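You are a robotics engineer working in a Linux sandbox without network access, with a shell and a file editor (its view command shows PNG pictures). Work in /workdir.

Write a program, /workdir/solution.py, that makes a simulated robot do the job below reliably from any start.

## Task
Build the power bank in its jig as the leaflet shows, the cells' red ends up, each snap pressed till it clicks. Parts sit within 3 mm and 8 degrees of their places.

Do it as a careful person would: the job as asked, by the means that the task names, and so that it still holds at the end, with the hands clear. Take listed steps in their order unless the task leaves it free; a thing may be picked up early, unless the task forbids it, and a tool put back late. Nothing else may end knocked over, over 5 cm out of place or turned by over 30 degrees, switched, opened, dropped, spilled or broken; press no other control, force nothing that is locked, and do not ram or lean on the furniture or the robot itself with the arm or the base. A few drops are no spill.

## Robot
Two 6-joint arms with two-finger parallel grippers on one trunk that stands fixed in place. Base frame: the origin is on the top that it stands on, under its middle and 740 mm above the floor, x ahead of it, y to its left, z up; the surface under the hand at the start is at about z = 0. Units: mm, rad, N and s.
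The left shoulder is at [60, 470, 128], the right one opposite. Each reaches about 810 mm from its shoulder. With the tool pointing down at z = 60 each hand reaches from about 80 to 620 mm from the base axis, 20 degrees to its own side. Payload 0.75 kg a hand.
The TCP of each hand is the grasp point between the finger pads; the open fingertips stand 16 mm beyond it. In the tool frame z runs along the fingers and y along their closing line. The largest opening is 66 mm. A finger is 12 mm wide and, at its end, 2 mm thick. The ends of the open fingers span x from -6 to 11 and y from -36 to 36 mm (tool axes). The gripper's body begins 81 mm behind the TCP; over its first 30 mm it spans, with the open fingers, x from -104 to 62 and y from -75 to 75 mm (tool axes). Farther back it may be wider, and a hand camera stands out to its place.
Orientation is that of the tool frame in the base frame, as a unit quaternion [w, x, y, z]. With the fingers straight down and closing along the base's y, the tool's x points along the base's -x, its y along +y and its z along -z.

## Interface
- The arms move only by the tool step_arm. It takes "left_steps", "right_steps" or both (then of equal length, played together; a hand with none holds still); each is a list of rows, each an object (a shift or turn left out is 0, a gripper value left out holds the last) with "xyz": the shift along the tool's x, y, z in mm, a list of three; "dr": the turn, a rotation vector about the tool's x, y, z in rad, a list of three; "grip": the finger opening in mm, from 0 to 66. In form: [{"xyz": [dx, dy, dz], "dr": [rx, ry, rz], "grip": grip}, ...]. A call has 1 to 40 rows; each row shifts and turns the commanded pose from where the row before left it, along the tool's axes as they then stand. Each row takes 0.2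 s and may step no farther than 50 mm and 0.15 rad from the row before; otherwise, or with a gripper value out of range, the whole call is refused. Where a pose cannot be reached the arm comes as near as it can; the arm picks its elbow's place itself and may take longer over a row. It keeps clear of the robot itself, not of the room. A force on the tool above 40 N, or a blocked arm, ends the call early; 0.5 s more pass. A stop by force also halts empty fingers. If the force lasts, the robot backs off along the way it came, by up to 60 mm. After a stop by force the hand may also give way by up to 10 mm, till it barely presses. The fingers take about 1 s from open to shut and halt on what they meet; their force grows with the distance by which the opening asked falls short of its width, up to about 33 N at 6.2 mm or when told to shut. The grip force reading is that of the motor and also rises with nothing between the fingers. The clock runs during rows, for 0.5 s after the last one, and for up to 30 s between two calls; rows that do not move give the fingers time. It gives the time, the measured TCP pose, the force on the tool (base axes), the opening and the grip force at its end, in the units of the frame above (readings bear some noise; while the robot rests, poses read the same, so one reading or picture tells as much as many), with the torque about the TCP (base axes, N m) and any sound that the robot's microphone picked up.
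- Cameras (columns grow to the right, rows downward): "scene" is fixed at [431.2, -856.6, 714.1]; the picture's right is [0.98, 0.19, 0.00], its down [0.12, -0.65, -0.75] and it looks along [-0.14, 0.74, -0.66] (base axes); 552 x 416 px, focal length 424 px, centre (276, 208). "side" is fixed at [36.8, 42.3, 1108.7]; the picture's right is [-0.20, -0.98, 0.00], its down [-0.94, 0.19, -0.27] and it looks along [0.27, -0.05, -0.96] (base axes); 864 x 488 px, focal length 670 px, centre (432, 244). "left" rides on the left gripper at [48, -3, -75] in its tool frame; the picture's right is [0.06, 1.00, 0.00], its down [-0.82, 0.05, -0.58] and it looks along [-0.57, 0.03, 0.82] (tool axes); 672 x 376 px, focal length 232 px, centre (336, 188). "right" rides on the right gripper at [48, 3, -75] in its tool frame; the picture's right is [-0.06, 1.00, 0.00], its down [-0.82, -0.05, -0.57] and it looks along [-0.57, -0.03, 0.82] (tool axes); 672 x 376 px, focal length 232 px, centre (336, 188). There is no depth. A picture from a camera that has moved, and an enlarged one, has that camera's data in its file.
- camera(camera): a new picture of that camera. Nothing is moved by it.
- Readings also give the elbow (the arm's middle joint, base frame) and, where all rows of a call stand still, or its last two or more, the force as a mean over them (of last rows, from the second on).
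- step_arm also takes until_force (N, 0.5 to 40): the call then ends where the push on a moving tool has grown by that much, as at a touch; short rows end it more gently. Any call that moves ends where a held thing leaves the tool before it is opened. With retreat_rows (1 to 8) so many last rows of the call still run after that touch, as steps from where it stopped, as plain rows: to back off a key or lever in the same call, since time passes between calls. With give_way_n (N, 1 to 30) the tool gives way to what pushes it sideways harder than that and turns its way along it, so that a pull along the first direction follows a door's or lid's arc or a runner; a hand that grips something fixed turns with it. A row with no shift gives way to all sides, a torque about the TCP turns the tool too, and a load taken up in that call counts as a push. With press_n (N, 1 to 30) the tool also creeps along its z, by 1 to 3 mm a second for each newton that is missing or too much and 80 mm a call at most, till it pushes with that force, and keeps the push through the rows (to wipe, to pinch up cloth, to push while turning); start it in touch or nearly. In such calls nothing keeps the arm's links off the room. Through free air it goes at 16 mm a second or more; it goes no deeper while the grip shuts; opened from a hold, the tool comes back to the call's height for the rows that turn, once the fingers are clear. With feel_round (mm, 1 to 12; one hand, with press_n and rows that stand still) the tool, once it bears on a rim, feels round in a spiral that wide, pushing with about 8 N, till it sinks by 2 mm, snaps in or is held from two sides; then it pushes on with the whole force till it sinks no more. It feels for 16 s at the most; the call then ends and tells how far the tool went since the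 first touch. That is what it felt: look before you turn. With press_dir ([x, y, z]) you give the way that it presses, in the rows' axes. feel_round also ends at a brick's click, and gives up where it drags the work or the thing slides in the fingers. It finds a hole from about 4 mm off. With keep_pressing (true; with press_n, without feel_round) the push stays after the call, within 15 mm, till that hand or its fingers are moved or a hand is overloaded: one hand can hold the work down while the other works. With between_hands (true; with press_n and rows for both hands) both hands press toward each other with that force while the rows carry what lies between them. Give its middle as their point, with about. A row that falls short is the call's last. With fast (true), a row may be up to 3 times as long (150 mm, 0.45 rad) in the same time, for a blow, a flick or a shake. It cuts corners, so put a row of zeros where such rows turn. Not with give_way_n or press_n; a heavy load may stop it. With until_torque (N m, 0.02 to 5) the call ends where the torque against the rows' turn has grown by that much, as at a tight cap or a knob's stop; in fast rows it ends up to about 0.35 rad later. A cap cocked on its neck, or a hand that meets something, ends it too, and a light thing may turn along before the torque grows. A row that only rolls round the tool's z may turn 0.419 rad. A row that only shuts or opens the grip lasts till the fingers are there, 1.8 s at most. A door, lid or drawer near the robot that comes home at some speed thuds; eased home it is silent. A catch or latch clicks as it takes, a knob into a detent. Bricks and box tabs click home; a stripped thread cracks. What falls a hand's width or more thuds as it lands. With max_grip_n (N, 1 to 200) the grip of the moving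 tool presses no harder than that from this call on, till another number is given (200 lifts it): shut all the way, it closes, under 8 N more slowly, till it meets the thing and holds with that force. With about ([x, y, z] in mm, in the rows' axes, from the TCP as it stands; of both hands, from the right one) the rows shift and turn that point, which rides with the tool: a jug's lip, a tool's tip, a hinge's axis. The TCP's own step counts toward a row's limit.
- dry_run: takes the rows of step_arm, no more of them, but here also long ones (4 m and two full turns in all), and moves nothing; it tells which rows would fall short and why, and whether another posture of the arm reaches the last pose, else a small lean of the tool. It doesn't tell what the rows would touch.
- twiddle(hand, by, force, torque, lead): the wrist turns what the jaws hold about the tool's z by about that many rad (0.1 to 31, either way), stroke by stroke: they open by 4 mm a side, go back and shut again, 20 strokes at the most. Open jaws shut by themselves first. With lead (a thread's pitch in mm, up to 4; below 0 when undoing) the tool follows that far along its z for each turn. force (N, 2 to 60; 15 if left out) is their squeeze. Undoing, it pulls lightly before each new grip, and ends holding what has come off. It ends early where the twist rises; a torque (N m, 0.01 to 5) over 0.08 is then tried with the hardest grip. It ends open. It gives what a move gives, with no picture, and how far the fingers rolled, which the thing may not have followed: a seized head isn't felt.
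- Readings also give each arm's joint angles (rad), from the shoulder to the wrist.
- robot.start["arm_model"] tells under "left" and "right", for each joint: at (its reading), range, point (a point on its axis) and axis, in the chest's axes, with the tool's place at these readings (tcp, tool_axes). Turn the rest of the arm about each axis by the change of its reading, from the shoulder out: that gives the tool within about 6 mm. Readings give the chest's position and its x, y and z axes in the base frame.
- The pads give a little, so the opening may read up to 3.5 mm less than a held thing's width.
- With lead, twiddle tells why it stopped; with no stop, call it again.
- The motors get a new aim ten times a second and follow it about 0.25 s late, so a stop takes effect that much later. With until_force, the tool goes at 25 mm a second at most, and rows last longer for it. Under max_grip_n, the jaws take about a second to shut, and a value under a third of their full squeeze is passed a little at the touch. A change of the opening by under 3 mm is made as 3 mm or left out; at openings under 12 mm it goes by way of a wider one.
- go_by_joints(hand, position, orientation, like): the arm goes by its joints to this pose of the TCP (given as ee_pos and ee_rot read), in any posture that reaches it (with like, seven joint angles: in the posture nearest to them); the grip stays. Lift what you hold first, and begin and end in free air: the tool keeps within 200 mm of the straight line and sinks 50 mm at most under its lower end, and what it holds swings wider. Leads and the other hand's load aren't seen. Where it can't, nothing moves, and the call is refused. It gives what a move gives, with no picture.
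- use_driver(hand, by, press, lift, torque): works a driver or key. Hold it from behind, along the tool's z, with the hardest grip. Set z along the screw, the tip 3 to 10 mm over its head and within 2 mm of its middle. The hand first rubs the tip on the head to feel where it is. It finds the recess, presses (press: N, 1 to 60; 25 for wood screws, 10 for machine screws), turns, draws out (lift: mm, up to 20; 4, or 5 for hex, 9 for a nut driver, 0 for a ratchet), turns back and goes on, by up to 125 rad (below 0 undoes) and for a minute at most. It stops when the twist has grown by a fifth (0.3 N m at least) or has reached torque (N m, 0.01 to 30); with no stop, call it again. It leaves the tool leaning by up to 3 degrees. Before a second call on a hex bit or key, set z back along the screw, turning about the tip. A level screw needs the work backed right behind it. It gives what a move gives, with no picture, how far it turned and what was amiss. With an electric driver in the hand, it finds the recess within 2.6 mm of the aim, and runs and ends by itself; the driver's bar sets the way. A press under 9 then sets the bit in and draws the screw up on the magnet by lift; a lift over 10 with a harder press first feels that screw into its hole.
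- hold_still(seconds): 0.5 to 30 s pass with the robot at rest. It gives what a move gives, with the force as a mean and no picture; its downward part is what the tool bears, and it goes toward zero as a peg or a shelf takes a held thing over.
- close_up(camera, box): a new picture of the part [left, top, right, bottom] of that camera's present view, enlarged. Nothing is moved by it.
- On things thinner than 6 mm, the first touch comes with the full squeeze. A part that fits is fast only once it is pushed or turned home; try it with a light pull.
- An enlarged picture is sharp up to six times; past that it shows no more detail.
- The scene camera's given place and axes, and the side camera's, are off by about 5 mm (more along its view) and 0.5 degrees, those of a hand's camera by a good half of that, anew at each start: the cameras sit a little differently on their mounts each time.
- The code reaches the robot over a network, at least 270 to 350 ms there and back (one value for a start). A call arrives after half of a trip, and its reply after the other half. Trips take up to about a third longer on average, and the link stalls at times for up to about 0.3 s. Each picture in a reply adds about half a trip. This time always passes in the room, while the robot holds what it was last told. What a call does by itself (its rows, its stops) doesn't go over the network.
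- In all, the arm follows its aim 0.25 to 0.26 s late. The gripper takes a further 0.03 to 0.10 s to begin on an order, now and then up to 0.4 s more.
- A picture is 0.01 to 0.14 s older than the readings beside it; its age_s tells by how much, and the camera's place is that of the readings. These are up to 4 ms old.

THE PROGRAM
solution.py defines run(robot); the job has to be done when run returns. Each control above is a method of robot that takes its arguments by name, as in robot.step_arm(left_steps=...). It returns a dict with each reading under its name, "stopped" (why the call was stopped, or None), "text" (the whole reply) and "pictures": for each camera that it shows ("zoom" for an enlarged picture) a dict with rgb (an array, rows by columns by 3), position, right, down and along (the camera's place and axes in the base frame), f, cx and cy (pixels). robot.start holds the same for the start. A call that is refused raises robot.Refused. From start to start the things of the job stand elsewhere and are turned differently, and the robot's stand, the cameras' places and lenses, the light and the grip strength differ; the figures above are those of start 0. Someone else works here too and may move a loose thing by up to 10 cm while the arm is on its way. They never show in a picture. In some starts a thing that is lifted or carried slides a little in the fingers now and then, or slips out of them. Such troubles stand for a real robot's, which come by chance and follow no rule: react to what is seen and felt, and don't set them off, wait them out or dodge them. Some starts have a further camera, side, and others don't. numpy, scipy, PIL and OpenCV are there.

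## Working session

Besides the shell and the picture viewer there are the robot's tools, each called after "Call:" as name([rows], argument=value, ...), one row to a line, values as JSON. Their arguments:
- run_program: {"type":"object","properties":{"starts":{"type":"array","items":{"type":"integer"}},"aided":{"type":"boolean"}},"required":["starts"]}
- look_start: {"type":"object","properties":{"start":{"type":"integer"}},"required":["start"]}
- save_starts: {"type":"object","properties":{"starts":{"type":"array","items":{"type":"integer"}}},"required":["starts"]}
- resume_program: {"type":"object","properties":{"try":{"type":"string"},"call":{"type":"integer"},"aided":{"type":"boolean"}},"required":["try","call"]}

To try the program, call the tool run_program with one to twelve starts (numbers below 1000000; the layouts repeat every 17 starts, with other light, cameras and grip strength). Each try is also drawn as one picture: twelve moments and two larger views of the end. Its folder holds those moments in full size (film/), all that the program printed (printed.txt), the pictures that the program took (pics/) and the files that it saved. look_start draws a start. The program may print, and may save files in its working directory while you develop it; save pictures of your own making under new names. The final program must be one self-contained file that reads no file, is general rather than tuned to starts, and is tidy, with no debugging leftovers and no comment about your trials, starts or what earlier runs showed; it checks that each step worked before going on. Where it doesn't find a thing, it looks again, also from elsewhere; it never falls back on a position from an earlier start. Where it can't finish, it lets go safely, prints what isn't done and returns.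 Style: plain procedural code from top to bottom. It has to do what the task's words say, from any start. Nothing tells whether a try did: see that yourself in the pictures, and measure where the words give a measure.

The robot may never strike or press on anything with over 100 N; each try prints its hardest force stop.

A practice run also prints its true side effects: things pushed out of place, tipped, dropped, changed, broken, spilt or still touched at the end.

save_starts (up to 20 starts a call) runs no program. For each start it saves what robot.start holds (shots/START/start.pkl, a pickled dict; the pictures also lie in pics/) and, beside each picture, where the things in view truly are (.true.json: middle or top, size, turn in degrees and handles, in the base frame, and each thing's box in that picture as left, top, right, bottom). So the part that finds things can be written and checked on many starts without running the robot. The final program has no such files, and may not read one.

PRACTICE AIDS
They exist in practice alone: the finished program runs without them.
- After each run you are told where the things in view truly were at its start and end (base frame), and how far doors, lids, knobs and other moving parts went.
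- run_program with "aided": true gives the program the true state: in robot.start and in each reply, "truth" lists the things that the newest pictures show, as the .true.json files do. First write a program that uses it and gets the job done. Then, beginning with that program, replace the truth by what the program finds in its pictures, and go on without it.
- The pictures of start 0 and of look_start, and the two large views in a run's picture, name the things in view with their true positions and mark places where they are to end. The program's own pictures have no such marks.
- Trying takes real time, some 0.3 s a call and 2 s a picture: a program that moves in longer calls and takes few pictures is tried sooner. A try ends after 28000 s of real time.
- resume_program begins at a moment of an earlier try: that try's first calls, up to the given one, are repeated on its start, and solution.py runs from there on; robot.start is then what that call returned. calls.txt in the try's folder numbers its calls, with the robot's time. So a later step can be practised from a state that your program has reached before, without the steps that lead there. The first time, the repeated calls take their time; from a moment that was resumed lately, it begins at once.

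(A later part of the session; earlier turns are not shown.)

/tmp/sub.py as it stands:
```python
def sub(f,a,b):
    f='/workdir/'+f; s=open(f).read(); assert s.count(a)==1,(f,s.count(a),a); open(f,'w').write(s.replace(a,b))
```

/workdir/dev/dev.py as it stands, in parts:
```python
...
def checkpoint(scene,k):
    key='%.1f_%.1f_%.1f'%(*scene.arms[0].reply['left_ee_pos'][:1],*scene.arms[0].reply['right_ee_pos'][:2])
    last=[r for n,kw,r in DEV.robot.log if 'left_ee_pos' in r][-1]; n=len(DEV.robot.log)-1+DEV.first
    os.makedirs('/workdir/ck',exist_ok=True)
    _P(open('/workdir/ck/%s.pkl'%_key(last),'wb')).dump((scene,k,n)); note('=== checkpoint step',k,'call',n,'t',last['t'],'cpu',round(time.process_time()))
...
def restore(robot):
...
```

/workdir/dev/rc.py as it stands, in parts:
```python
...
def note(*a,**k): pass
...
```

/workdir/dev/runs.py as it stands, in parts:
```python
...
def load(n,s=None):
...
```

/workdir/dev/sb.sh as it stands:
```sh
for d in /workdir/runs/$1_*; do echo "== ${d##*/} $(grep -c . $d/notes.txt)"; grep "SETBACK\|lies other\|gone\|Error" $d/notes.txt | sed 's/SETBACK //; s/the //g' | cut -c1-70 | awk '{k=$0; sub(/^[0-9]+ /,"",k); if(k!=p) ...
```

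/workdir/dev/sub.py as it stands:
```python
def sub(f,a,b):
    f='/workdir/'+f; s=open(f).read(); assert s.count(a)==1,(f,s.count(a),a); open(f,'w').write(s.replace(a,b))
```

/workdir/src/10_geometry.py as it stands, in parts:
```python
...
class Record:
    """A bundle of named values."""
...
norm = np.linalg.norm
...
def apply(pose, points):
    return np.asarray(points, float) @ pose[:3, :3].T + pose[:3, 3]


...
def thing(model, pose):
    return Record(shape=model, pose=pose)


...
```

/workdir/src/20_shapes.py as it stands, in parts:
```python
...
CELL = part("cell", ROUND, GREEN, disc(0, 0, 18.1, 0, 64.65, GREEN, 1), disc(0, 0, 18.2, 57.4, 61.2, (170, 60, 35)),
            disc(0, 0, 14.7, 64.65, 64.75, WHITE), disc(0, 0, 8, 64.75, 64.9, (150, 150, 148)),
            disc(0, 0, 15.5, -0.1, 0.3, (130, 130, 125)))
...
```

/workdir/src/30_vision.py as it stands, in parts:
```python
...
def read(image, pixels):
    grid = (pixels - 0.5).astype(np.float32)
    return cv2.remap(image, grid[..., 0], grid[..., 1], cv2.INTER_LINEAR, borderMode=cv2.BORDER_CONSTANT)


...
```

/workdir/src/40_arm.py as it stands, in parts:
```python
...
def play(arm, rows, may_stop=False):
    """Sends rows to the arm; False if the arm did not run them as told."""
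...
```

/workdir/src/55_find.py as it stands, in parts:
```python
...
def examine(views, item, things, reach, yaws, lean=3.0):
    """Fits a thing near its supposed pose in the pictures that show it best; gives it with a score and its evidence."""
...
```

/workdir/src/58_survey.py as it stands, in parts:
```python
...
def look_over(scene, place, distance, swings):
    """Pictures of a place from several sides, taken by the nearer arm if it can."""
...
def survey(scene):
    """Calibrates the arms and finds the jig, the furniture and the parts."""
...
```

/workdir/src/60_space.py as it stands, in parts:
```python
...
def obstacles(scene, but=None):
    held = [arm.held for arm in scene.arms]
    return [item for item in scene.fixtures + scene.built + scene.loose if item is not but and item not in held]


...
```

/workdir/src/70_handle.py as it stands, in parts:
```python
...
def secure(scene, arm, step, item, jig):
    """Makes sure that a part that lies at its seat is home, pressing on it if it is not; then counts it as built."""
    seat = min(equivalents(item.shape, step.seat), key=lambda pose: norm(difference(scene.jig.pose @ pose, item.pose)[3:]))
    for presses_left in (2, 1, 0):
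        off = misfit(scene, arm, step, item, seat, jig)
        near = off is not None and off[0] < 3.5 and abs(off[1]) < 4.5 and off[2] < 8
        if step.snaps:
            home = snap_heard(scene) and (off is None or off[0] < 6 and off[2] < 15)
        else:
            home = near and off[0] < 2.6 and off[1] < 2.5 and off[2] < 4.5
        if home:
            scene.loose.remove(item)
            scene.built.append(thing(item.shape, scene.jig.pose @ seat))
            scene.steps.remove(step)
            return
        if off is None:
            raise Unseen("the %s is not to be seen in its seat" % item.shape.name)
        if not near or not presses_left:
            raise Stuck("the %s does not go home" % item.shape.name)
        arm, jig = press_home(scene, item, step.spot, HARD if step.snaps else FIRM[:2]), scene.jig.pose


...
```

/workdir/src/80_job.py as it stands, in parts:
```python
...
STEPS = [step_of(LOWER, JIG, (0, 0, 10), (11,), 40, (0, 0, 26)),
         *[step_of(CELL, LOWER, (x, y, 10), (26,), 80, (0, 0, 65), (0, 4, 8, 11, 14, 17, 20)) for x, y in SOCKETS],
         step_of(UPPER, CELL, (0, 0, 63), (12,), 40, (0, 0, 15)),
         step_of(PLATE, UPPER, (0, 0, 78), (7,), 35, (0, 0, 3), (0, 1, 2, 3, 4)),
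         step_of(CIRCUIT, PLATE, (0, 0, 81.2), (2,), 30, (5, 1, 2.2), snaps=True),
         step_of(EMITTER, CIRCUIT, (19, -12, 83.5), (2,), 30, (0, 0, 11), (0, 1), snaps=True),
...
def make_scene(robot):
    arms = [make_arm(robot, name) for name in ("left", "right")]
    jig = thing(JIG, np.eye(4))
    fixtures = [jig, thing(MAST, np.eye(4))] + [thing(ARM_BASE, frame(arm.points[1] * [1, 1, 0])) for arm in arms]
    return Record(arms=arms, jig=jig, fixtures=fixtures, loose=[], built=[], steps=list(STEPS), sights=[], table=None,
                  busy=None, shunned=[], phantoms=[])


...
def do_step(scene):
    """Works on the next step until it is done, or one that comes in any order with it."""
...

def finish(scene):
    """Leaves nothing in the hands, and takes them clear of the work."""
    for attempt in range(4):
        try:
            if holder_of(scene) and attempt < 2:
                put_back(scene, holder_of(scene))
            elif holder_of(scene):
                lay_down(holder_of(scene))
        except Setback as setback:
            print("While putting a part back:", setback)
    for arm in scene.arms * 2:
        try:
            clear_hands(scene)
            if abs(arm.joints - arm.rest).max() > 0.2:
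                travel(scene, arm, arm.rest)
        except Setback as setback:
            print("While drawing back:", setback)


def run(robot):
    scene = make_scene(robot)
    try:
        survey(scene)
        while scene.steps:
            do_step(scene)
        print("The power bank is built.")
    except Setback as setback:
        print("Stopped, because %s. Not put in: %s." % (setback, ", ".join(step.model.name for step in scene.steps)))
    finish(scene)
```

```bash
cd /workdir && python3 - <<'E'
exec(open('/workdir/dev/sub.py').read())
sub('src/70_handle.py','''            scene.built.append(thing(item.shape, scene.jig.pose @ seat))
''','''            scene.built.append(Record(shape=item.shape, pose=scene.jig.pose @ seat, step=step))
''')
sub('src/80_job.py','''def finish(scene):''','''def recount(scene):
    """Looks the pack over; a cell that is not in it after all is a step to be done again."""
    views = look_over(scene, apply(scene.jig.pose, 75 * Z), 200, (-20, 20))
    for cell in [item for item in scene.built if item.shape is CELL and views]:
        note("recount", examine(views, cell, obstacles(scene), 5, [0]).score)
        if examine(views, cell, obstacles(scene), 5, [0]).score < 0.3:
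            scene.built.remove(cell)
            scene.steps.insert(0, cell.step)


def build(scene):
    recounts = 0
    while scene.steps:
        note_checkpoint(scene)
        model = scene.steps[0].model
        do_step(scene)
        if model is CELL and scene.steps[0].model is not CELL and recounts < 3:
            recount(scene)
            recounts += 1


def finish(scene):''')
sub('src/80_job.py','''        while scene.steps:
            do_step(scene)
        print("The''','''        build(scene)
        print("The''')
open('/workdir/dev/m1.py','w').write('''def note_checkpoint(scene):
    play(scene.arms[0],[{}]); scene.todo=[[s.model is t.model and (s.seat==t.seat).all() for t in STEPS].index(True) for s in scene.steps]; steps=scene.steps; scene.steps=None; checkpoint(scene,17-len(steps)); scene.steps=steps
def main(robot):
    got=restore(robot)
    if got: scene,first=got; scene.steps=[STEPS[k] for k in scene.todo] if hasattr(scene,'todo') else STEPS[first:]
    else:
        scene=make_scene(robot); survey(scene)
    try:
        build(scene)
        print('ALL DONE'); note('ALL DONE')
    except Setback as e: print('FAILED',e); note('FAILED',e)
    finish(scene)
''')
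E
sed -n 1,30p src/10_geometry.py; grep -n "def thing" -A3 src/10_geometry.py; cat > dev/slips.py <<'E'
import sys,pickle,glob,re,numpy as np
for d in sorted(sum([glob.glob('/workdir/runs/%s_*'%b) for b in sys.argv[1:]],[])):
    try: ls=[l for l in open(d+'/notes.txt') if 'slipped out' in l]
    except: continue
    if not ls: continue
    L=pickle.load(open(d+'/log.pkl','rb'))
    for l in ls:
        i=int(l.split()[0])
        if i>=len(L): continue
        r=L[i][2]; h='left' if 'left_steps' in L[i][1] else 'right'; key=l.split('the ')[1].split(' slip')[0].split()[-1]
        p=np.array(r[h+'_ee_pos']); T={}
        for _,_,q in L[i:i+12]: T.update({t['name']:t for t in q.get('truth') or [] if key in t['name']})
        t=min(T.values(),key=lambda t:np.linalg.norm(t['centre'][:2]-p[:2])+(1000 if key=='cell' and t['tilt']<20 else 0)) if T else {}
        print(d[-11:],i,key,len(L[i][1][h+'_steps']),'rows; hand at',p.round(),'->',t.get('centre'),'tilt',t.get('tilt'))
    del L
E
python3 dev/slips.py 021 022 023 024 025 026; python3 build.py dev m1
```

```text
import itertools
import math

import cv2
import numpy as np
from scipy.optimize import least_squares
from scipy.spatial import ConvexHull
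from scipy.spatial.transform import Rotation

cv2.setNumThreads(1)


class Record:
    """A bundle of named values."""

    def __init__(self, **fields):
        vars(self).update(fields)


class Setback(Exception):
    """A step did not go as planned."""


class Unseen(Setback):
    """A part is not where it was thought to be."""


class Stuck(Setback):
    """A part lies at its seat but has to be taken out again."""

182:def thing(model, pose):
183-    return Record(shape=model, pose=pose)
184-
185-
021_start34 138 cell 16 rows; hand at [ 119. -161.  169.] -> [265.0, -99.0, 23.0] tilt 0
021_start34 209 cell 5 rows; hand at [367.  29.  95.] -> [255.0, 135.0, 9.0] tilt 0
021_start36 372 spacer 4 rows; hand at [316.   9. 104.] -> [312.0, 0.0, 30.0] tilt 20
021_start39 111 cell 12 rows; hand at [196.  19. 160.] -> [316.0, -49.0, 23.0] tilt 0
021_start43 115 cell 21 rows; hand at [285. 414. 161.] -> [408.0, 256.0, 11.0] tilt 0
021_start49 547 sleeve 30 rows; hand at [159. -11. 103.] -> [139.0, 27.0, 28.0] tilt 90
025_start54 361 spacer 25 rows; hand at [355. 423. 108.] -> [359.0, 428.0, 11.0] tilt 0
025_start54 625 sleeve 40 rows; hand at [ 399. -478.  131.] -> [381.0, -405.0, 42.0] tilt 0
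025_start56 308 cell 5 rows; hand at [486.  28.  96.] -> [316.0, -50.0, 23.0] tilt 0
025_start58 742 sleeve 11 rows; hand at [213. -44. 190.] -> [215.0, -50.0, 59.0] tilt 0
025_start59 197 cell 5 rows; hand at [60. 91. 96.] -> [265.0, -50.0, 23.0] tilt 0
026_start62 322 cell 19 rows; hand at [470. 179. 155.] -> [438.0, 379.0, 11.0] tilt 0
026_start66 321 spacer 29 rows; hand at [430. 382. 117.] -> [411.0, 425.0, 11.0] tilt 0
026_start66 340 spacer 5 rows; hand at [411. 424.  41.] -> [409.0, 427.0, 11.0] tilt 0
026_start66 578 sleeve 23 rows; hand at [164. -11. 174.] -> [170.0, 46.0, 28.0] tilt 90
026_start73 201 cell 5 rows; hand at [411.   5.  98.] -> [416.0, -1.0, 33.0] tilt 0
026_start73 318 cell 5 rows; hand at [477. 212.  97.] -> [394.0, 342.0, 11.0] tilt 0
026_start73 396 cell 35 rows; hand at [140.  70. 131.] -> [315.0, -49.0, 23.0] tilt 0
026_start78 135 cell 17 rows; hand at [ 464. -104.  167.] -> [315.0, -49.0, 23.0] tilt 0
026_start78 265 cell 5 rows; hand at [393. 319.  91.] -> [508.0, 252.0, 11.0] tilt 0
026_start78 394 spacer 18 rows; hand at [507. 250. 106.] -> [509.0, 253.0, 11.0] tilt 0
```

Call:
run_program(starts=[79,80,81,82,83,84,85,86,87,88,89,90], aided=true)

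```text
start 79: the program ran to its end; ended at 1303 s after 726 calls; force stops 0; side effects: none; picture: runs/027_start79/film.png
truly, at the start (base frame, mm): round cell middle [471.0, 179.0, 33.0], turned -72.0 degrees; round cell middle [498.0, 291.0, 33.0], turned 148.0 degrees; round cell middle [372.0, 59.0, 33.0], turned -104.0 degrees; round cell middle [420.0, 7.0, 33.0], turned -123.0 degrees; round cell middle [468.0, -118.0, 33.0], turned -168.0 degrees; round cell middle [409.0, -106.0, 33.0], turned 21.0 degrees; round cell middle [384.0, 158.0, 33.0], turned -40.0 degrees; round cell middle [169.0, -149.0, 33.0], turned -28.0 degrees; lower cell spacer middle [140.0, 208.0, 13.0], turned -12.0 degrees; upper cell spacer middle [438.0, 379.0, 11.0], turned 98.0 degrees; contact plate middle [366.0, -216.0, 14.0], turned -90.0 degrees; charging circuit middle [204.0, -373.0, 8.0], turned -66.0 degrees; charge display middle [292.0, -184.0, 18.0], turned -90.0 degrees; torch emitter middle [292.0, -234.0, 18.0], turned -90.0 degrees; blue sleeve middle [509.0, -312.0, 28.0], turned -13.0 degrees; top cap middle [320.0, -477.0, 8.0], turned 40.0 degrees
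truly, at the end (base frame, mm): round cell middle [325.0, -40.0, 42.0], turned -118.0 degrees; round cell middle [325.0, -82.0, 42.0], turned 97.0 degrees; round cell middle [325.0, -61.0, 42.0], turned -124.0 degrees; round cell middle [325.0, -18.0, 42.0], turned -156.0 degrees; round cell middle [304.0, -83.0, 42.0], turned -125.0 degrees; round cell middle [304.0, -40.0, 42.0], turned 75.0 degrees; round cell middle [304.0, -18.0, 42.0], turned -58.0 degrees; round cell middle [304.0, -61.0, 42.0], turned -21.0 degrees; lower cell spacer middle [314.0, -50.0, 23.0], turned -90.0 degrees; upper cell spacer middle [314.0, -51.0, 74.0], turned 90.0 degrees; contact plate middle [314.0, -50.0, 80.0], turned -89.0 degrees; charging circuit middle [314.0, -50.0, 89.0], turned -89.0 degrees; charge display middle [321.0, -63.0, 89.0], turned -90.0 degrees; torch emitter middle [302.0, -69.0, 89.0], turned -29.0 degrees; blue sleeve middle [314.0, -51.0, 58.0], turned -90.0 degrees; top cap middle [314.0, -51.0, 102.0], turned -90.0 degrees
ALL DONE
wall 1541 cpu 90

start 80: the program ran to its end; ended at 1630 s after 899 calls; force stops 0; side effects: none; picture: runs/027_start80/film.png
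truly, at the start (base frame, mm): round cell middle [190.0, 362.0, 33.0], turned -103.0 degrees; round cell middle [191.0, 143.0, 33.0], turned 18.0 degrees; round cell middle [178.0, -142.0, 33.0], turned 51.0 degrees; round cell middle [213.0, -72.0, 33.0], turned 121.0 degrees; round cell middle [482.0, -26.0, 33.0], turned -127.0 degrees; round cell middle [215.0, 104.0, 33.0], turned -155.0 degrees; round cell middle [403.0, -39.0, 33.0], turned 29.0 degrees; round cell middle [419.0, -116.0, 33.0], turned -126.0 degrees; lower cell spacer middle [401.0, 371.0, 13.0], turned 54.0 degrees; upper cell spacer middle [437.0, 145.0, 11.0], turned 160.0 degrees; contact plate middle [366.0, -216.0, 14.0], turned -90.0 degrees; charging circuit middle [197.0, -323.0, 8.0], turned -17.0 degrees; charge display middle [292.0, -184.0, 18.0], turned -90.0 degrees; torch emitter middle [292.0, -234.0, 18.0], turned -90.0 degrees; blue sleeve middle [328.0, -479.0, 28.0], turned -153.0 degrees; top cap middle [478.0, -331.0, 8.0], turned -13.0 degrees
truly, at the end (base frame, mm): round cell middle [325.0, -83.0, 42.0], turned 161.0 degrees; round cell middle [325.0, -41.0, 42.0], turned 35.0 degrees; round cell middle [303.0, -19.0, 42.0], turned 35.0 degrees; round cell middle [303.0, -40.0, 42.0], turned 147.0 degrees; round cell middle [325.0, -62.0, 42.0], turned -147.0 degrees; round cell middle [325.0, -19.0, 42.0], turned 137.0 degrees; round cell middle [304.0, -84.0, 42.0], turned 78.0 degrees; round cell middle [304.0, -62.0, 42.0], turned -74.0 degrees; lower cell spacer middle [315.0, -51.0, 23.0], turned -90.0 degrees; upper cell spacer middle [314.0, -51.0, 74.0], turned 90.0 degrees; contact plate middle [314.0, -51.0, 80.0], turned -89.0 degrees; charging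 circuit middle [314.0, -51.0, 89.0], turned -90.0 degrees; charge display middle [321.0, -64.0, 89.0], turned -91.0 degrees; torch emitter middle [302.0, -70.0, 89.0], turned -105.0 degrees; blue sleeve middle [314.0, -51.0, 58.0], turned -90.0 degrees; top cap middle [314.0, -51.0, 102.0], turned -90.0 degrees
ALL DONE
wall 1810 cpu 130

start 81: the program ran to its end; ended at 1271 s after 713 calls; force stops 0; side effects: none; picture: runs/027_start81/film.png
truly, at the start (base frame, mm): round cell middle [527.0, 254.0, 33.0], turned -50.0 degrees; round cell middle [87.0, 168.0, 33.0], turned -136.0 degrees; round cell middle [409.0, -148.0, 33.0], turned -146.0 degrees; round cell middle [187.0, -78.0, 33.0], turned -95.0 degrees; round cell middle [436.0, 155.0, 33.0], turned -96.0 degrees; round cell middle [269.0, -213.0, 12.0], turned -154.0 degrees; round cell middle [340.0, 56.0, 33.0], turned -173.0 degrees; round cell middle [175.0, -11.0, 33.0], turned -165.0 degrees; lower cell spacer middle [386.0, -20.0, 13.0], turned 95.0 degrees; upper cell spacer middle [346.0, 285.0, 11.0], turned -2.0 degrees; contact plate middle [314.0, -286.0, 14.0], turned -87.0 degrees; charging circuit middle [361.0, -218.0, 10.0], turned -4.0 degrees; charge display middle [239.0, -258.0, 18.0], turned -87.0 degrees; torch emitter middle [242.0, -308.0, 18.0], turned -87.0 degrees; blue sleeve middle [496.0, -481.0, 28.0], turned -13.0 degrees; top cap middle [112.0, -197.0, 8.0], turned -89.0 degrees
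truly, at the end (base frame, mm): round cell middle [277.0, -67.0, 42.0], turned -104.0 degrees; round cell middle [277.0, -111.0, 42.0], turned -166.0 degrees; round cell middle [255.0, -111.0, 42.0], turned -98.0 degrees; round cell middle [255.0, -68.0, 42.0], turned -110.0 degrees; round cell middle [276.0, -89.0, 42.0], turned -128.0 degrees; round cell middle [277.0, -132.0, 42.0], turned 123.0 degrees; round cell middle [255.0, -132.0, 42.0], turned -149.0 degrees; round cell middle [255.0, -89.0, 42.0], turned -148.0 degrees; lower cell spacer middle [266.0, -100.0, 23.0], turned 90.0 degrees; upper cell spacer middle [266.0, -100.0, 74.0], turned -90.0 degrees; contact plate middle [266.0, -100.0, 80.0], turned -90.0 degrees; charging circuit middle [266.0, -100.0, 89.0], turned -90.0 degrees; charge display middle [273.0, -113.0, 89.0], turned -90.0 degrees; torch emitter middle [254.0, -119.0, 89.0], turned -114.0 degrees; blue sleeve middle [265.0, -100.0, 58.0], turned -90.0 degrees; top cap middle [265.0, -100.0, 102.0], turned -90.0 degrees
ALL DONE
wall 1578 cpu 102

start 82: the program ran to its end; ended at 1481 s after 802 calls; force stops 0; side effects: none; picture: runs/027_start82/film.png
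truly, at the start (base frame, mm): round cell middle [287.0, 69.0, 33.0], turned -92.0 degrees; round cell middle [320.0, 109.0, 33.0], turned -91.0 degrees; round cell middle [424.0, 257.0, 33.0], turned -70.0 degrees; round cell middle [378.0, 124.0, 33.0], turned -86.0 degrees; round cell middle [117.0, -44.0, 33.0], turned 29.0 degrees; round cell middle [129.0, 38.0, 33.0], turned -70.0 degrees; round cell middle [403.0, 175.0, 33.0], turned 16.0 degrees; round cell middle [123.0, 276.0, 33.0], turned 53.0 degrees; lower cell spacer middle [33.0, 126.0, 13.0], turned -22.0 degrees; upper cell spacer middle [205.0, 356.0, 11.0], turned -160.0 degrees; contact plate middle [300.0, -248.0, 14.0], turned -85.0 degrees; charging circuit middle [419.0, -165.0, 8.0], turned 109.0 degrees; charge display middle [224.0, -224.0, 18.0], turned -85.0 degrees; torch emitter middle [228.0, -273.0, 18.0], turned -85.0 degrees; blue sleeve middle [-43.0, -196.0, 28.0], turned 47.0 degrees; top cap middle [380.0, 30.0, 8.0], turned -36.0 degrees
truly, at the end (base frame, mm): round cell middle [204.0, -82.0, 42.0], turned -72.0 degrees; round cell middle [226.0, -18.0, 42.0], turned -68.0 degrees; round cell middle [226.0, -39.0, 42.0], turned -139.0 degrees; round cell middle [225.0, -82.0, 42.0], turned -107.0 degrees; round cell middle [204.0, -18.0, 42.0], turned 27.0 degrees; round cell middle [204.0, -39.0, 42.0], turned -52.0 degrees; round cell middle [226.0, -61.0, 42.0], turned 16.0 degrees; round cell middle [204.0, -61.0, 42.0], turned 61.0 degrees; lower cell spacer middle [215.0, -50.0, 23.0], turned -90.0 degrees; upper cell spacer middle [215.0, -50.0, 74.0], turned -90.0 degrees; contact plate middle [215.0, -49.0, 80.0], turned -90.0 degrees; charging circuit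 middle [215.0, -49.0, 89.0], turned -89.0 degrees; charge display middle [222.0, -62.0, 89.0], turned -90.0 degrees; torch emitter middle [203.0, -68.0, 89.0], turned -25.0 degrees; blue sleeve middle [215.0, -50.0, 58.0], turned -90.0 degrees; top cap middle [215.0, -50.0, 102.0], turned -90.0 degrees
ALL DONE
wall 1730 cpu 102

start 83: the program ran to its end; ended at 1388 s after 750 calls; force stops 0; side effects: none; picture: runs/027_start83/film.png
truly, at the start (base frame, mm): round cell middle [550.0, 306.0, 33.0], turned -45.0 degrees; round cell middle [243.0, 80.0, 33.0], turned 40.0 degrees; round cell middle [493.0, 77.0, 33.0], turned 143.0 degrees; round cell middle [157.0, 7.0, 33.0], turned -159.0 degrees; round cell middle [213.0, 144.0, 33.0], turned -172.0 degrees; round cell middle [384.0, 157.0, 33.0], turned -13.0 degrees; round cell middle [110.0, 191.0, 33.0], turned 123.0 degrees; round cell middle [195.0, 28.0, 33.0], turned -12.0 degrees; lower cell spacer middle [415.0, 76.0, 13.0], turned -54.0 degrees; upper cell spacer middle [396.0, 469.0, 11.0], turned -117.0 degrees; contact plate middle [367.0, -98.0, 14.0], turned -90.0 degrees; charging circuit middle [183.0, -207.0, 8.0], turned -177.0 degrees; charge display middle [293.0, -67.0, 18.0], turned -90.0 degrees; torch emitter middle [293.0, -117.0, 18.0], turned -90.0 degrees; blue sleeve middle [502.0, -201.0, 28.0], turned 70.0 degrees; top cap middle [232.0, -358.0, 8.0], turned 26.0 degrees
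truly, at the end (base frame, mm): round cell middle [326.0, 61.0, 42.0], turned -56.0 degrees; round cell middle [304.0, 60.0, 42.0], turned 19.0 degrees; round cell middle [326.0, 17.0, 42.0], turned 130.0 degrees; round cell middle [326.0, 39.0, 42.0], turned -123.0 degrees; round cell middle [304.0, 39.0, 42.0], turned 164.0 degrees; round cell middle [326.0, 82.0, 42.0], turned 55.0 degrees; round cell middle [304.0, 82.0, 42.0], turned 140.0 degrees; round cell middle [304.0, 17.0, 42.0], turned -6.0 degrees; lower cell spacer middle [315.0, 49.0, 23.0], turned -90.0 degrees; upper cell spacer middle [315.0, 50.0, 74.0], turned 90.0 degrees; contact plate middle [315.0, 50.0, 80.0], turned -89.0 degrees; charging circuit middle [315.0, 50.0, 89.0], turned -89.0 degrees; charge display middle [322.0, 37.0, 89.0], turned -89.0 degrees; torch emitter middle [303.0, 30.0, 89.0], turned -106.0 degrees; blue sleeve middle [315.0, 50.0, 58.0], turned -90.0 degrees; top cap middle [315.0, 50.0, 102.0], turned -90.0 degrees
ALL DONE
wall 1597 cpu 97

start 84: the program ran to its end; ended at 1140 s after 638 calls; force stops 0; side effects: none; picture: runs/027_start84/film.png
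truly, at the start (base frame, mm): round cell middle [205.0, 206.0, 33.0], turned 27.0 degrees; round cell middle [364.0, 176.0, 33.0], turned -171.0 degrees; round cell middle [123.0, -35.0, 33.0], turned 49.0 degrees; round cell middle [373.0, 235.0, 33.0], turned -83.0 degrees; round cell middle [403.0, 185.0, 33.0], turned -57.0 degrees; round cell middle [161.0, 279.0, 33.0], turned 69.0 degrees; round cell middle [148.0, 86.0, 33.0], turned -43.0 degrees; round cell middle [374.0, 354.0, 33.0], turned -18.0 degrees; lower cell spacer middle [457.0, 368.0, 13.0], turned -80.0 degrees; upper cell spacer middle [423.0, 75.0, 11.0], turned 90.0 degrees; contact plate middle [337.0, -95.0, 14.0], turned -90.0 degrees; charging circuit middle [163.0, -240.0, 8.0], turned -21.0 degrees; charge display middle [263.0, -63.0, 18.0], turned -90.0 degrees; torch emitter middle [263.0, -113.0, 18.0], turned -90.0 degrees; blue sleeve middle [483.0, -229.0, 28.0], turned -110.0 degrees; top cap middle [337.0, -214.0, 14.0], turned -90.0 degrees
truly, at the end (base frame, mm): round cell middle [275.0, 89.0, 42.0], turned 25.0 degrees; round cell middle [275.0, 110.0, 42.0], turned -154.0 degrees; round cell middle [275.0, 67.0, 42.0], turned 69.0 degrees; round cell middle [254.0, 110.0, 42.0], turned -145.0 degrees; round cell middle [275.0, 132.0, 42.0], turned -16.0 degrees; round cell middle [255.0, 67.0, 42.0], turned 35.0 degrees; round cell middle [255.0, 89.0, 42.0], turned -58.0 degrees; round cell middle [254.0, 132.0, 42.0], turned -66.0 degrees; lower cell spacer middle [265.0, 100.0, 23.0], turned -90.0 degrees; upper cell spacer middle [265.0, 99.0, 74.0], turned 90.0 degrees; contact plate middle [265.0, 99.0, 80.0], turned -89.0 degrees; charging circuit middle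 [265.0, 99.0, 89.0], turned -89.0 degrees; charge display middle [272.0, 86.0, 89.0], turned -88.0 degrees; torch emitter middle [253.0, 79.0, 89.0], turned -91.0 degrees; blue sleeve middle [265.0, 100.0, 58.0], turned -90.0 degrees; top cap middle [264.0, 100.0, 102.0], turned -90.0 degrees
ALL DONE
wall 1360 cpu 90

start 85: the program ran to its end; ended at 1432 s after 810 calls; force stops 0; side effects: none; picture: runs/027_start85/film.png
truly, at the start (base frame, mm): round cell middle [364.0, 40.0, 33.0], turned 65.0 degrees; round cell middle [174.0, -38.0, 33.0], turned 133.0 degrees; round cell middle [113.0, -165.0, 33.0], turned 7.0 degrees; round cell middle [354.0, -38.0, 33.0], turned 136.0 degrees; round cell middle [336.0, 125.0, 33.0], turned -76.0 degrees; round cell middle [294.0, 343.0, 33.0], turned 125.0 degrees; round cell middle [552.0, 160.0, 33.0], turned -55.0 degrees; round cell middle [183.0, 5.0, 33.0], turned -178.0 degrees; lower cell spacer middle [423.0, 104.0, 13.0], turned 166.0 degrees; upper cell spacer middle [373.0, 265.0, 11.0], turned -130.0 degrees; contact plate middle [339.0, -266.0, 14.0], turned -84.0 degrees; charging circuit middle [476.0, -296.0, 8.0], turned 67.0 degrees; charge display middle [262.0, -242.0, 18.0], turned -84.0 degrees; torch emitter middle [267.0, -292.0, 18.0], turned -84.0 degrees; blue sleeve middle [511.0, -422.0, 28.0], turned 22.0 degrees; top cap middle [430.0, -48.0, 8.0], turned -85.0 degrees
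truly, at the end (base frame, mm): round cell middle [275.0, -68.0, 42.0], turned 31.0 degrees; round cell middle [254.0, -89.0, 42.0], turned 143.0 degrees; round cell middle [254.0, -68.0, 42.0], turned -13.0 degrees; round cell middle [254.0, -133.0, 42.0], turned 168.0 degrees; round cell middle [275.0, -90.0, 42.0], turned -107.0 degrees; round cell middle [276.0, -111.0, 42.0], turned 96.0 degrees; round cell middle [275.0, -133.0, 42.0], turned -107.0 degrees; round cell middle [254.0, -111.0, 42.0], turned -163.0 degrees; lower cell spacer middle [265.0, -100.0, 23.0], turned 90.0 degrees; upper cell spacer middle [264.0, -100.0, 74.0], turned -90.0 degrees; contact plate middle [264.0, -100.0, 80.0], turned -89.0 degrees; charging circuit middle [264.0, -100.0, 89.0], turned -88.0 degrees; charge display middle [272.0, -112.0, 89.0], turned -89.0 degrees; torch emitter middle [253.0, -119.0, 89.0], turned -38.0 degrees; blue sleeve middle [265.0, -100.0, 58.0], turned 90.0 degrees; top cap middle [265.0, -100.0, 102.0], turned -90.0 degrees
ALL DONE
wall 1752 cpu 126

start 86: the program ran to its end; ended at 1221 s after 669 calls; force stops 0; side effects: none; picture: runs/027_start86/film.png
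truly, at the start (base frame, mm): round cell middle [127.0, 125.0, 33.0], turned -135.0 degrees; round cell middle [137.0, 182.0, 33.0], turned -147.0 degrees; round cell middle [336.0, 215.0, 33.0], turned -125.0 degrees; round cell middle [336.0, -88.0, 33.0], turned -24.0 degrees; round cell middle [461.0, 52.0, 33.0], turned -91.0 degrees; round cell middle [354.0, 25.0, 33.0], turned 5.0 degrees; round cell middle [485.0, -33.0, 33.0], turned -51.0 degrees; round cell middle [436.0, -34.0, 33.0], turned 117.0 degrees; lower cell spacer middle [351.0, 343.0, 13.0], turned 6.0 degrees; upper cell spacer middle [432.0, 180.0, 11.0], turned 141.0 degrees; contact plate middle [310.0, -294.0, 14.0], turned -89.0 degrees; charging circuit middle [343.0, -156.0, 11.0], turned 20.0 degrees; charge display middle [236.0, -264.0, 18.0], turned -89.0 degrees; torch emitter middle [237.0, -314.0, 18.0], turned -89.0 degrees; blue sleeve middle [418.0, -257.0, 28.0], turned -174.0 degrees; top cap middle [141.0, -114.0, 8.0], turned -59.0 degrees
truly, at the end (base frame, mm): round cell middle [255.0, -132.0, 42.0], turned -135.0 degrees; round cell middle [277.0, -89.0, 42.0], turned -146.0 degrees; round cell middle [277.0, -111.0, 42.0], turned -168.0 degrees; round cell middle [255.0, -68.0, 42.0], turned -14.0 degrees; round cell middle [277.0, -132.0, 42.0], turned -104.0 degrees; round cell middle [255.0, -111.0, 42.0], turned 23.0 degrees; round cell middle [276.0, -68.0, 42.0], turned -76.0 degrees; round cell middle [255.0, -89.0, 42.0], turned 161.0 degrees; lower cell spacer middle [266.0, -100.0, 23.0], turned -90.0 degrees; upper cell spacer middle [266.0, -100.0, 74.0], turned 90.0 degrees; contact plate middle [266.0, -100.0, 80.0], turned -90.0 degrees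; charging circuit middle [266.0, -100.0, 89.0], turned -89.0 degrees; charge display middle [273.0, -112.0, 89.0], turned -89.0 degrees; torch emitter middle [254.0, -119.0, 89.0], turned -27.0 degrees; blue sleeve middle [265.0, -100.0, 58.0], turned -90.0 degrees; top cap middle [266.0, -100.0, 102.0], turned -89.0 degrees
ALL DONE
wall 1453 cpu 91

start 87: the program ran to its end; ended at 1185 s after 614 calls; force stops 0; side effects: none; picture: runs/027_start87/film.png
truly, at the start (base frame, mm): round cell middle [244.0, 45.0, 33.0], turned -40.0 degrees; round cell middle [407.0, 110.0, 33.0], turned 161.0 degrees; round cell middle [189.0, 157.0, 33.0], turned 120.0 degrees; round cell middle [230.0, -46.0, 9.0], turned 91.0 degrees; round cell middle [423.0, 41.0, 33.0], turned -30.0 degrees; round cell middle [391.0, -55.0, 33.0], turned 5.0 degrees; round cell middle [512.0, 23.0, 33.0], turned 2.0 degrees; round cell middle [396.0, 239.0, 33.0], turned -127.0 degrees; lower cell spacer middle [483.0, -61.0, 13.0], turned -164.0 degrees; upper cell spacer middle [385.0, 413.0, 11.0], turned 125.0 degrees; contact plate middle [287.0, -161.0, 14.0], turned -58.0 degrees; charging circuit middle [255.0, -331.0, 14.0], turned -38.0 degrees; charge display middle [208.0, -173.0, 18.0], turned -58.0 degrees; torch emitter middle [234.0, -216.0, 18.0], turned -58.0 degrees; blue sleeve middle [546.0, -258.0, 28.0], turned -65.0 degrees; top cap middle [350.0, -262.0, 14.0], turned -58.0 degrees
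truly, at the end (base frame, mm): round cell middle [305.0, -33.0, 42.0], turned -30.0 degrees; round cell middle [325.0, 32.0, 42.0], turned -163.0 degrees; round cell middle [304.0, 10.0, 42.0], turned 93.0 degrees; round cell middle [326.0, -33.0, 42.0], turned -71.0 degrees; round cell middle [325.0, 10.0, 42.0], turned -23.0 degrees; round cell middle [304.0, -12.0, 42.0], turned 39.0 degrees; round cell middle [326.0, -11.0, 42.0], turned -11.0 degrees; round cell middle [304.0, 31.0, 42.0], turned -151.0 degrees; lower cell spacer middle [315.0, 0.0, 23.0], turned -89.0 degrees; upper cell spacer middle [315.0, -1.0, 74.0], turned 91.0 degrees; contact plate middle [315.0, -1.0, 80.0], turned -89.0 degrees; charging circuit middle [315.0, -1.0, 89.0], turned -89.0 degrees; charge display middle [208.0, -173.0, 18.0], turned -58.0 degrees; torch emitter middle [234.0, -216.0, 18.0], turned -58.0 degrees; blue sleeve middle [546.0, -258.0, 28.0], turned -65.0 degrees; top cap middle [350.0, -262.0, 14.0], turned -58.0 degrees
FAILED no way to move the torch emitter
wall 1263 cpu 105

start 88: the program ran to its end; ended at 1348 s after 751 calls; force stops 0; side effects: none; picture: runs/027_start88/film.png
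truly, at the start (base frame, mm): round cell middle [74.0, -43.0, 33.0], turned -25.0 degrees; round cell middle [285.0, 246.0, 33.0], turned -76.0 degrees; round cell middle [343.0, 215.0, 33.0], turned 156.0 degrees; round cell middle [410.0, 284.0, 33.0], turned -147.0 degrees; round cell middle [342.0, 145.0, 33.0], turned -58.0 degrees; round cell middle [75.0, 280.0, 33.0], turned -18.0 degrees; round cell middle [86.0, 150.0, 33.0], turned 118.0 degrees; round cell middle [107.0, -123.0, 33.0], turned 145.0 degrees; lower cell spacer middle [325.0, -37.0, 13.0], turned 104.0 degrees; upper cell spacer middle [300.0, 371.0, 11.0], turned 117.0 degrees; contact plate middle [266.0, -216.0, 14.0], turned -90.0 degrees; charging circuit middle [125.0, -200.0, 8.0], turned 29.0 degrees; charge display middle [192.0, -184.0, 18.0], turned -90.0 degrees; torch emitter middle [192.0, -234.0, 18.0], turned -90.0 degrees; blue sleeve middle [413.0, -410.0, 28.0], turned 31.0 degrees; top cap middle [361.0, -160.0, 8.0], turned -101.0 degrees
truly, at the end (base frame, mm): round cell middle [205.0, -18.0, 42.0], turned 11.0 degrees; round cell middle [204.0, -83.0, 42.0], turned -122.0 degrees; round cell middle [226.0, -83.0, 42.0], turned 132.0 degrees; round cell middle [226.0, -18.0, 42.0], turned -147.0 degrees; round cell middle [226.0, -61.0, 42.0], turned -81.0 degrees; round cell middle [226.0, -40.0, 42.0], turned 3.0 degrees; round cell middle [204.0, -61.0, 42.0], turned 102.0 degrees; round cell middle [205.0, -40.0, 42.0], turned 146.0 degrees; lower cell spacer middle [216.0, -51.0, 23.0], turned 90.0 degrees; upper cell spacer middle [215.0, -51.0, 74.0], turned 90.0 degrees; contact plate middle [215.0, -52.0, 80.0], turned -91.0 degrees; charging circuit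 middle [215.0, -52.0, 89.0], turned -90.0 degrees; charge display middle [222.0, -65.0, 89.0], turned -90.0 degrees; torch emitter middle [203.0, -71.0, 89.0], turned -105.0 degrees; blue sleeve middle [215.0, -50.0, 58.0], turned 90.0 degrees; top cap middle [215.0, -50.0, 102.0], turned -90.0 degrees
ALL DONE
wall 1585 cpu 96

start 89: the program ran to its end; ended at 1280 s after 650 calls; force stops 0; side effects: none; picture: runs/027_start89/film.png
truly, at the start (base frame, mm): round cell middle [533.0, 247.0, 33.0], turned 94.0 degrees; round cell middle [536.0, 142.0, 33.0], turned 83.0 degrees; round cell middle [515.0, 49.0, 33.0], turned 69.0 degrees; round cell middle [227.0, 65.0, 33.0], turned -158.0 degrees; round cell middle [397.0, 401.0, 33.0], turned 155.0 degrees; round cell middle [469.0, 46.0, 33.0], turned -148.0 degrees; round cell middle [198.0, 415.0, 33.0], turned -167.0 degrees; round cell middle [168.0, 118.0, 33.0], turned -162.0 degrees; lower cell spacer middle [487.0, -46.0, 13.0], turned 72.0 degrees; upper cell spacer middle [456.0, 299.0, 11.0], turned -5.0 degrees; contact plate middle [352.0, -144.0, 14.0], turned -86.0 degrees; charging circuit middle [401.0, 53.0, 8.0], turned 100.0 degrees; charge display middle [275.0, -118.0, 18.0], turned -86.0 degrees; torch emitter middle [279.0, -167.0, 18.0], turned -86.0 degrees; blue sleeve middle [503.0, -224.0, 28.0], turned 6.0 degrees; top cap middle [188.0, -254.0, 8.0], turned -109.0 degrees
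truly, at the end (base frame, mm): round cell middle [304.0, 17.0, 42.0], turned 30.0 degrees; round cell middle [326.0, 60.0, 42.0], turned 37.0 degrees; round cell middle [325.0, 18.0, 42.0], turned 56.0 degrees; round cell middle [304.0, 82.0, 42.0], turned -150.0 degrees; round cell middle [305.0, 60.0, 42.0], turned 78.0 degrees; round cell middle [326.0, 39.0, 42.0], turned -149.0 degrees; round cell middle [326.0, 82.0, 42.0], turned -141.0 degrees; round cell middle [304.0, 39.0, 42.0], turned 176.0 degrees; lower cell spacer middle [315.0, 50.0, 23.0], turned 90.0 degrees; upper cell spacer middle [315.0, 50.0, 74.0], turned -90.0 degrees; contact plate middle [314.0, 50.0, 80.0], turned -90.0 degrees; charging circuit middle [314.0, 50.0, 89.0], turned -90.0 degrees; charge display middle [276.0, -118.0, 18.0], turned -86.0 degrees; torch emitter middle [302.0, 31.0, 89.0], turned -107.0 degrees; blue sleeve middle [503.0, -224.0, 28.0], turned 6.0 degrees; top cap middle [188.0, -254.0, 8.0], turned -109.0 degrees
FAILED no way to move the charge display
wall 1399 cpu 222

start 90: the program ran to its end; ended at 1213 s after 688 calls; force stops 0; side effects: none; picture: runs/027_start90/film.png
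truly, at the start (base frame, mm): round cell middle [131.0, 100.0, 33.0], turned 77.0 degrees; round cell middle [478.0, 208.0, 33.0], turned -104.0 degrees; round cell middle [355.0, 58.0, 33.0], turned -66.0 degrees; round cell middle [131.0, 237.0, 33.0], turned 117.0 degrees; round cell middle [487.0, 20.0, 33.0], turned -18.0 degrees; round cell middle [159.0, -64.0, 33.0], turned -159.0 degrees; round cell middle [199.0, 8.0, 33.0], turned 142.0 degrees; round cell middle [417.0, -1.0, 33.0], turned 174.0 degrees; lower cell spacer middle [457.0, 99.0, 13.0], turned 93.0 degrees; upper cell spacer middle [393.0, 342.0, 11.0], turned 102.0 degrees; contact plate middle [284.0, -223.0, 14.0], turned -116.0 degrees; charging circuit middle [115.0, -270.0, 8.0], turned -129.0 degrees; charge display middle [231.0, -163.0, 18.0], turned -116.0 degrees; torch emitter middle [209.0, -208.0, 18.0], turned -116.0 degrees; blue sleeve middle [442.0, -359.0, 28.0], turned 136.0 degrees; top cap middle [449.0, -126.0, 8.0], turned 34.0 degrees
truly, at the end (base frame, mm): round cell middle [305.0, -60.0, 42.0], turned 79.0 degrees; round cell middle [326.0, -61.0, 42.0], turned -122.0 degrees; round cell middle [326.0, -39.0, 42.0], turned -53.0 degrees; round cell middle [325.0, -18.0, 42.0], turned 169.0 degrees; round cell middle [327.0, -82.0, 42.0], turned -30.0 degrees; round cell middle [305.0, -40.0, 42.0], turned -139.0 degrees; round cell middle [305.0, -18.0, 42.0], turned 125.0 degrees; round cell middle [305.0, -82.0, 42.0], turned -146.0 degrees; lower cell spacer middle [315.0, -50.0, 23.0], turned 91.0 degrees; upper cell spacer middle [316.0, -50.0, 74.0], turned 91.0 degrees; contact plate middle [315.0, -50.0, 80.0], turned -89.0 degrees; charging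 circuit middle [315.0, -50.0, 89.0], turned -89.0 degrees; charge display middle [322.0, -63.0, 89.0], turned -90.0 degrees; torch emitter middle [303.0, -69.0, 89.0], turned -112.0 degrees; blue sleeve middle [315.0, -50.0, 58.0], turned -90.0 degrees; top cap middle [315.0, -50.0, 102.0], turned -90.0 degrees
ALL DONE
wall 1479 cpu 91
```

```bash
cd /workdir && bash dev/sb.sh 027 | cut -c1-330; for s in 87 89; do echo "--- $s"; grep found runs/027_start$s/notes.txt | cut -c1-420 | sed "s/[(')]//g"; awk '/checkpoint step 1[23] /{n=0;f=1} f&&n++<14' runs/027_start$s/notes.txt | cut -c1-120 | tail -14; done; grep -h recount runs/027*/notes.txt | awk '{print $3}' | sort -n | head -5 | tr '\n' ' '; python3 dev/aim.py 027
```

```text
== 027_start79 397
108 cell slipped out of hand; 
== 027_start80 473
314 cell slipped out of hand; 407 contact plate slipped out of hand; 513 no way to move torch emitter; 588 lies otherwise [ -2.1 -11.7   0.1   0.2   0.1 -11.1]; 598 fingers did not close on torch emitter; 610 no way to move torch emitter; 623 torch emitter is not where it was; 
== 027_start81 414

== 027_start82 447
759 red knob does not go home; 
== 027_start83 424
328 upper spacer is not where it was; 
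== 027_start84 375

== 027_start85 462
367 contact plate slipped out of hand; 378 no way to move contact plate; 499 charging circuit does not go home; 637 no clear way for right arm; 
== 027_start86 382

== 027_start87 300
449 no way to move torch emitter; 463 torch emitter is not where it was; 475 no way to move torch emitter; 
== 027_start88 416
695 red knob does not go home; 
== 027_start89 327
329 upper spacer slipped out of hand; 473 no way to move charge display; 566 charge display is not where it was; 597 no way to move charge display; 
== 027_start90 388
470 no way to move charge display; 
--- 87
67 found [sleev, 0.81, upper, 0.82, conta, 0.61, cell, 0.87, cell, 0.87, cell, 0.86, cell, 0.86, cell, 0.85, cell, 0.84, cell, 0.83, cell, 0.82, lower, 0.86, top c, 0.91, charg, 0.77, charg, 0.78, torch, 0.37, red k, 0.45, leafl, 0.55, carto, 0.74, rack, 0.8, tray, 0.38]
449 === checkpoint step 12 call 449 t 836.50 cpu 73
449 SETBACK no way to move the torch emitter
456 candidate torch emitter 0.57 [574.7 238.6   8. ] 179 #113
460 closer torch emitter 0.52 [575.8 236.3   9.2] 177 #114
460 plan torch emitter left 55.11 [440.  465.5   6. ] [43, 45] 0 77
463 sight torch emitter 0.26 0.30 [-2.  -3.3 -0.2  0.  -0.  -0.1] #115
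463 SETBACK the torch emitter is not where it was
471 candidate torch emitter 0.44 [575.4 233.8   5.6] 177 #116
475 closer torch emitter 0.44 [578.8 122.8  10.8] 91 #117
475 SETBACK no way to move the torch emitter
481 candidate torch emitter 0.47 [579.9 123.2  11.9] 92 #118
485 closer torch emitter 0.43 [579.4 124.3  11.3] 92 #119
485 SETBACK no way to move the torch emitter
491 candidate torch emitter 0.53 [572.2 -78.5  11.2] 90 #120
--- 89
65 found [sleev, 0.83, upper, 0.81, conta, 0.61, cell, 0.9, cell, 0.86, cell, 0.83, cell, 0.82, cell, 0.79, cell, 0.78, cell, 0.76, cell, 0.76, lower, 0.87, top c, 0.86, charg, 0.8, charg, 0.47, torch, 0.7, red k, 0.43, leafl, 0.84, carto, 0.68, rack, 0.65, tray, 0.83]
473 === checkpoint step 13 call 473 t 832.20 cpu 70
473 SETBACK no way to move the charge display
479 candidate charge display 0.84 [ 597.8 -149.2   10.8] 94 #122
483 closer charge display 0.71 [ 602.1 -151.2   10.9] 90 #123
483 SETBACK no way to move the charge display
489 candidate charge display 0.50 [ 598.7 -154.6   19.4] 82 #124
493 closer charge display 0.76 [ 602.2 -151.    10.7] 90 #125
493 SETBACK no way to move the charge display
499 candidate charge display 0.59 [ 602.6 -148.5   10.7] 93 #126
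503 closer charge display 0.71 [ 601.2 -151.5   10.2] 90 #127
503 SETBACK no way to move the charge display
509 candidate charge display 0.58 [ 601.6 -148.6   10.2] 93 #128
513 closer charge display 0.71 [ 600.9 -151.4    9.9] 90 #129
513 SETBACK no way to move the charge display
0.59 0.60 0.63 0.63 0.64 lower [12]
cell [96]
upper [12] mean [ 0.1 -0.1] sd [0.5 0.6] x: [-0.7 -0.7  0.7  0.9]
contact [12] mean [ 0.2 -0.1] sd [0.4 0.4] x: [-0.7 -0.4  0.7  0.7]
charging [9 3 1] mean [-0.2  0. ] sd [0.5 0.3] x: [-1.1 -1.   0.4  0.8]
torch [9 0 2] mean [-0.2  0.3] sd [0.6 0.6] x: [-1.  -1.   0.4  1. ]
charge [10] mean [-0.1 -0. ] sd [0.5 0.4] x: [-0.9 -0.9  0.5  0.5]
sleeve [ 0 10] mean [ 0.5 -0.5] sd [0.7 0.6] x: [-0.8 -0.2  1.3  1.7]
top [8 0 0 0 2] mean [-0.1 -0.1] sd [0.5 0.5] x: [-0.7 -0.6  0.7  0.7]
red [10  2]
```

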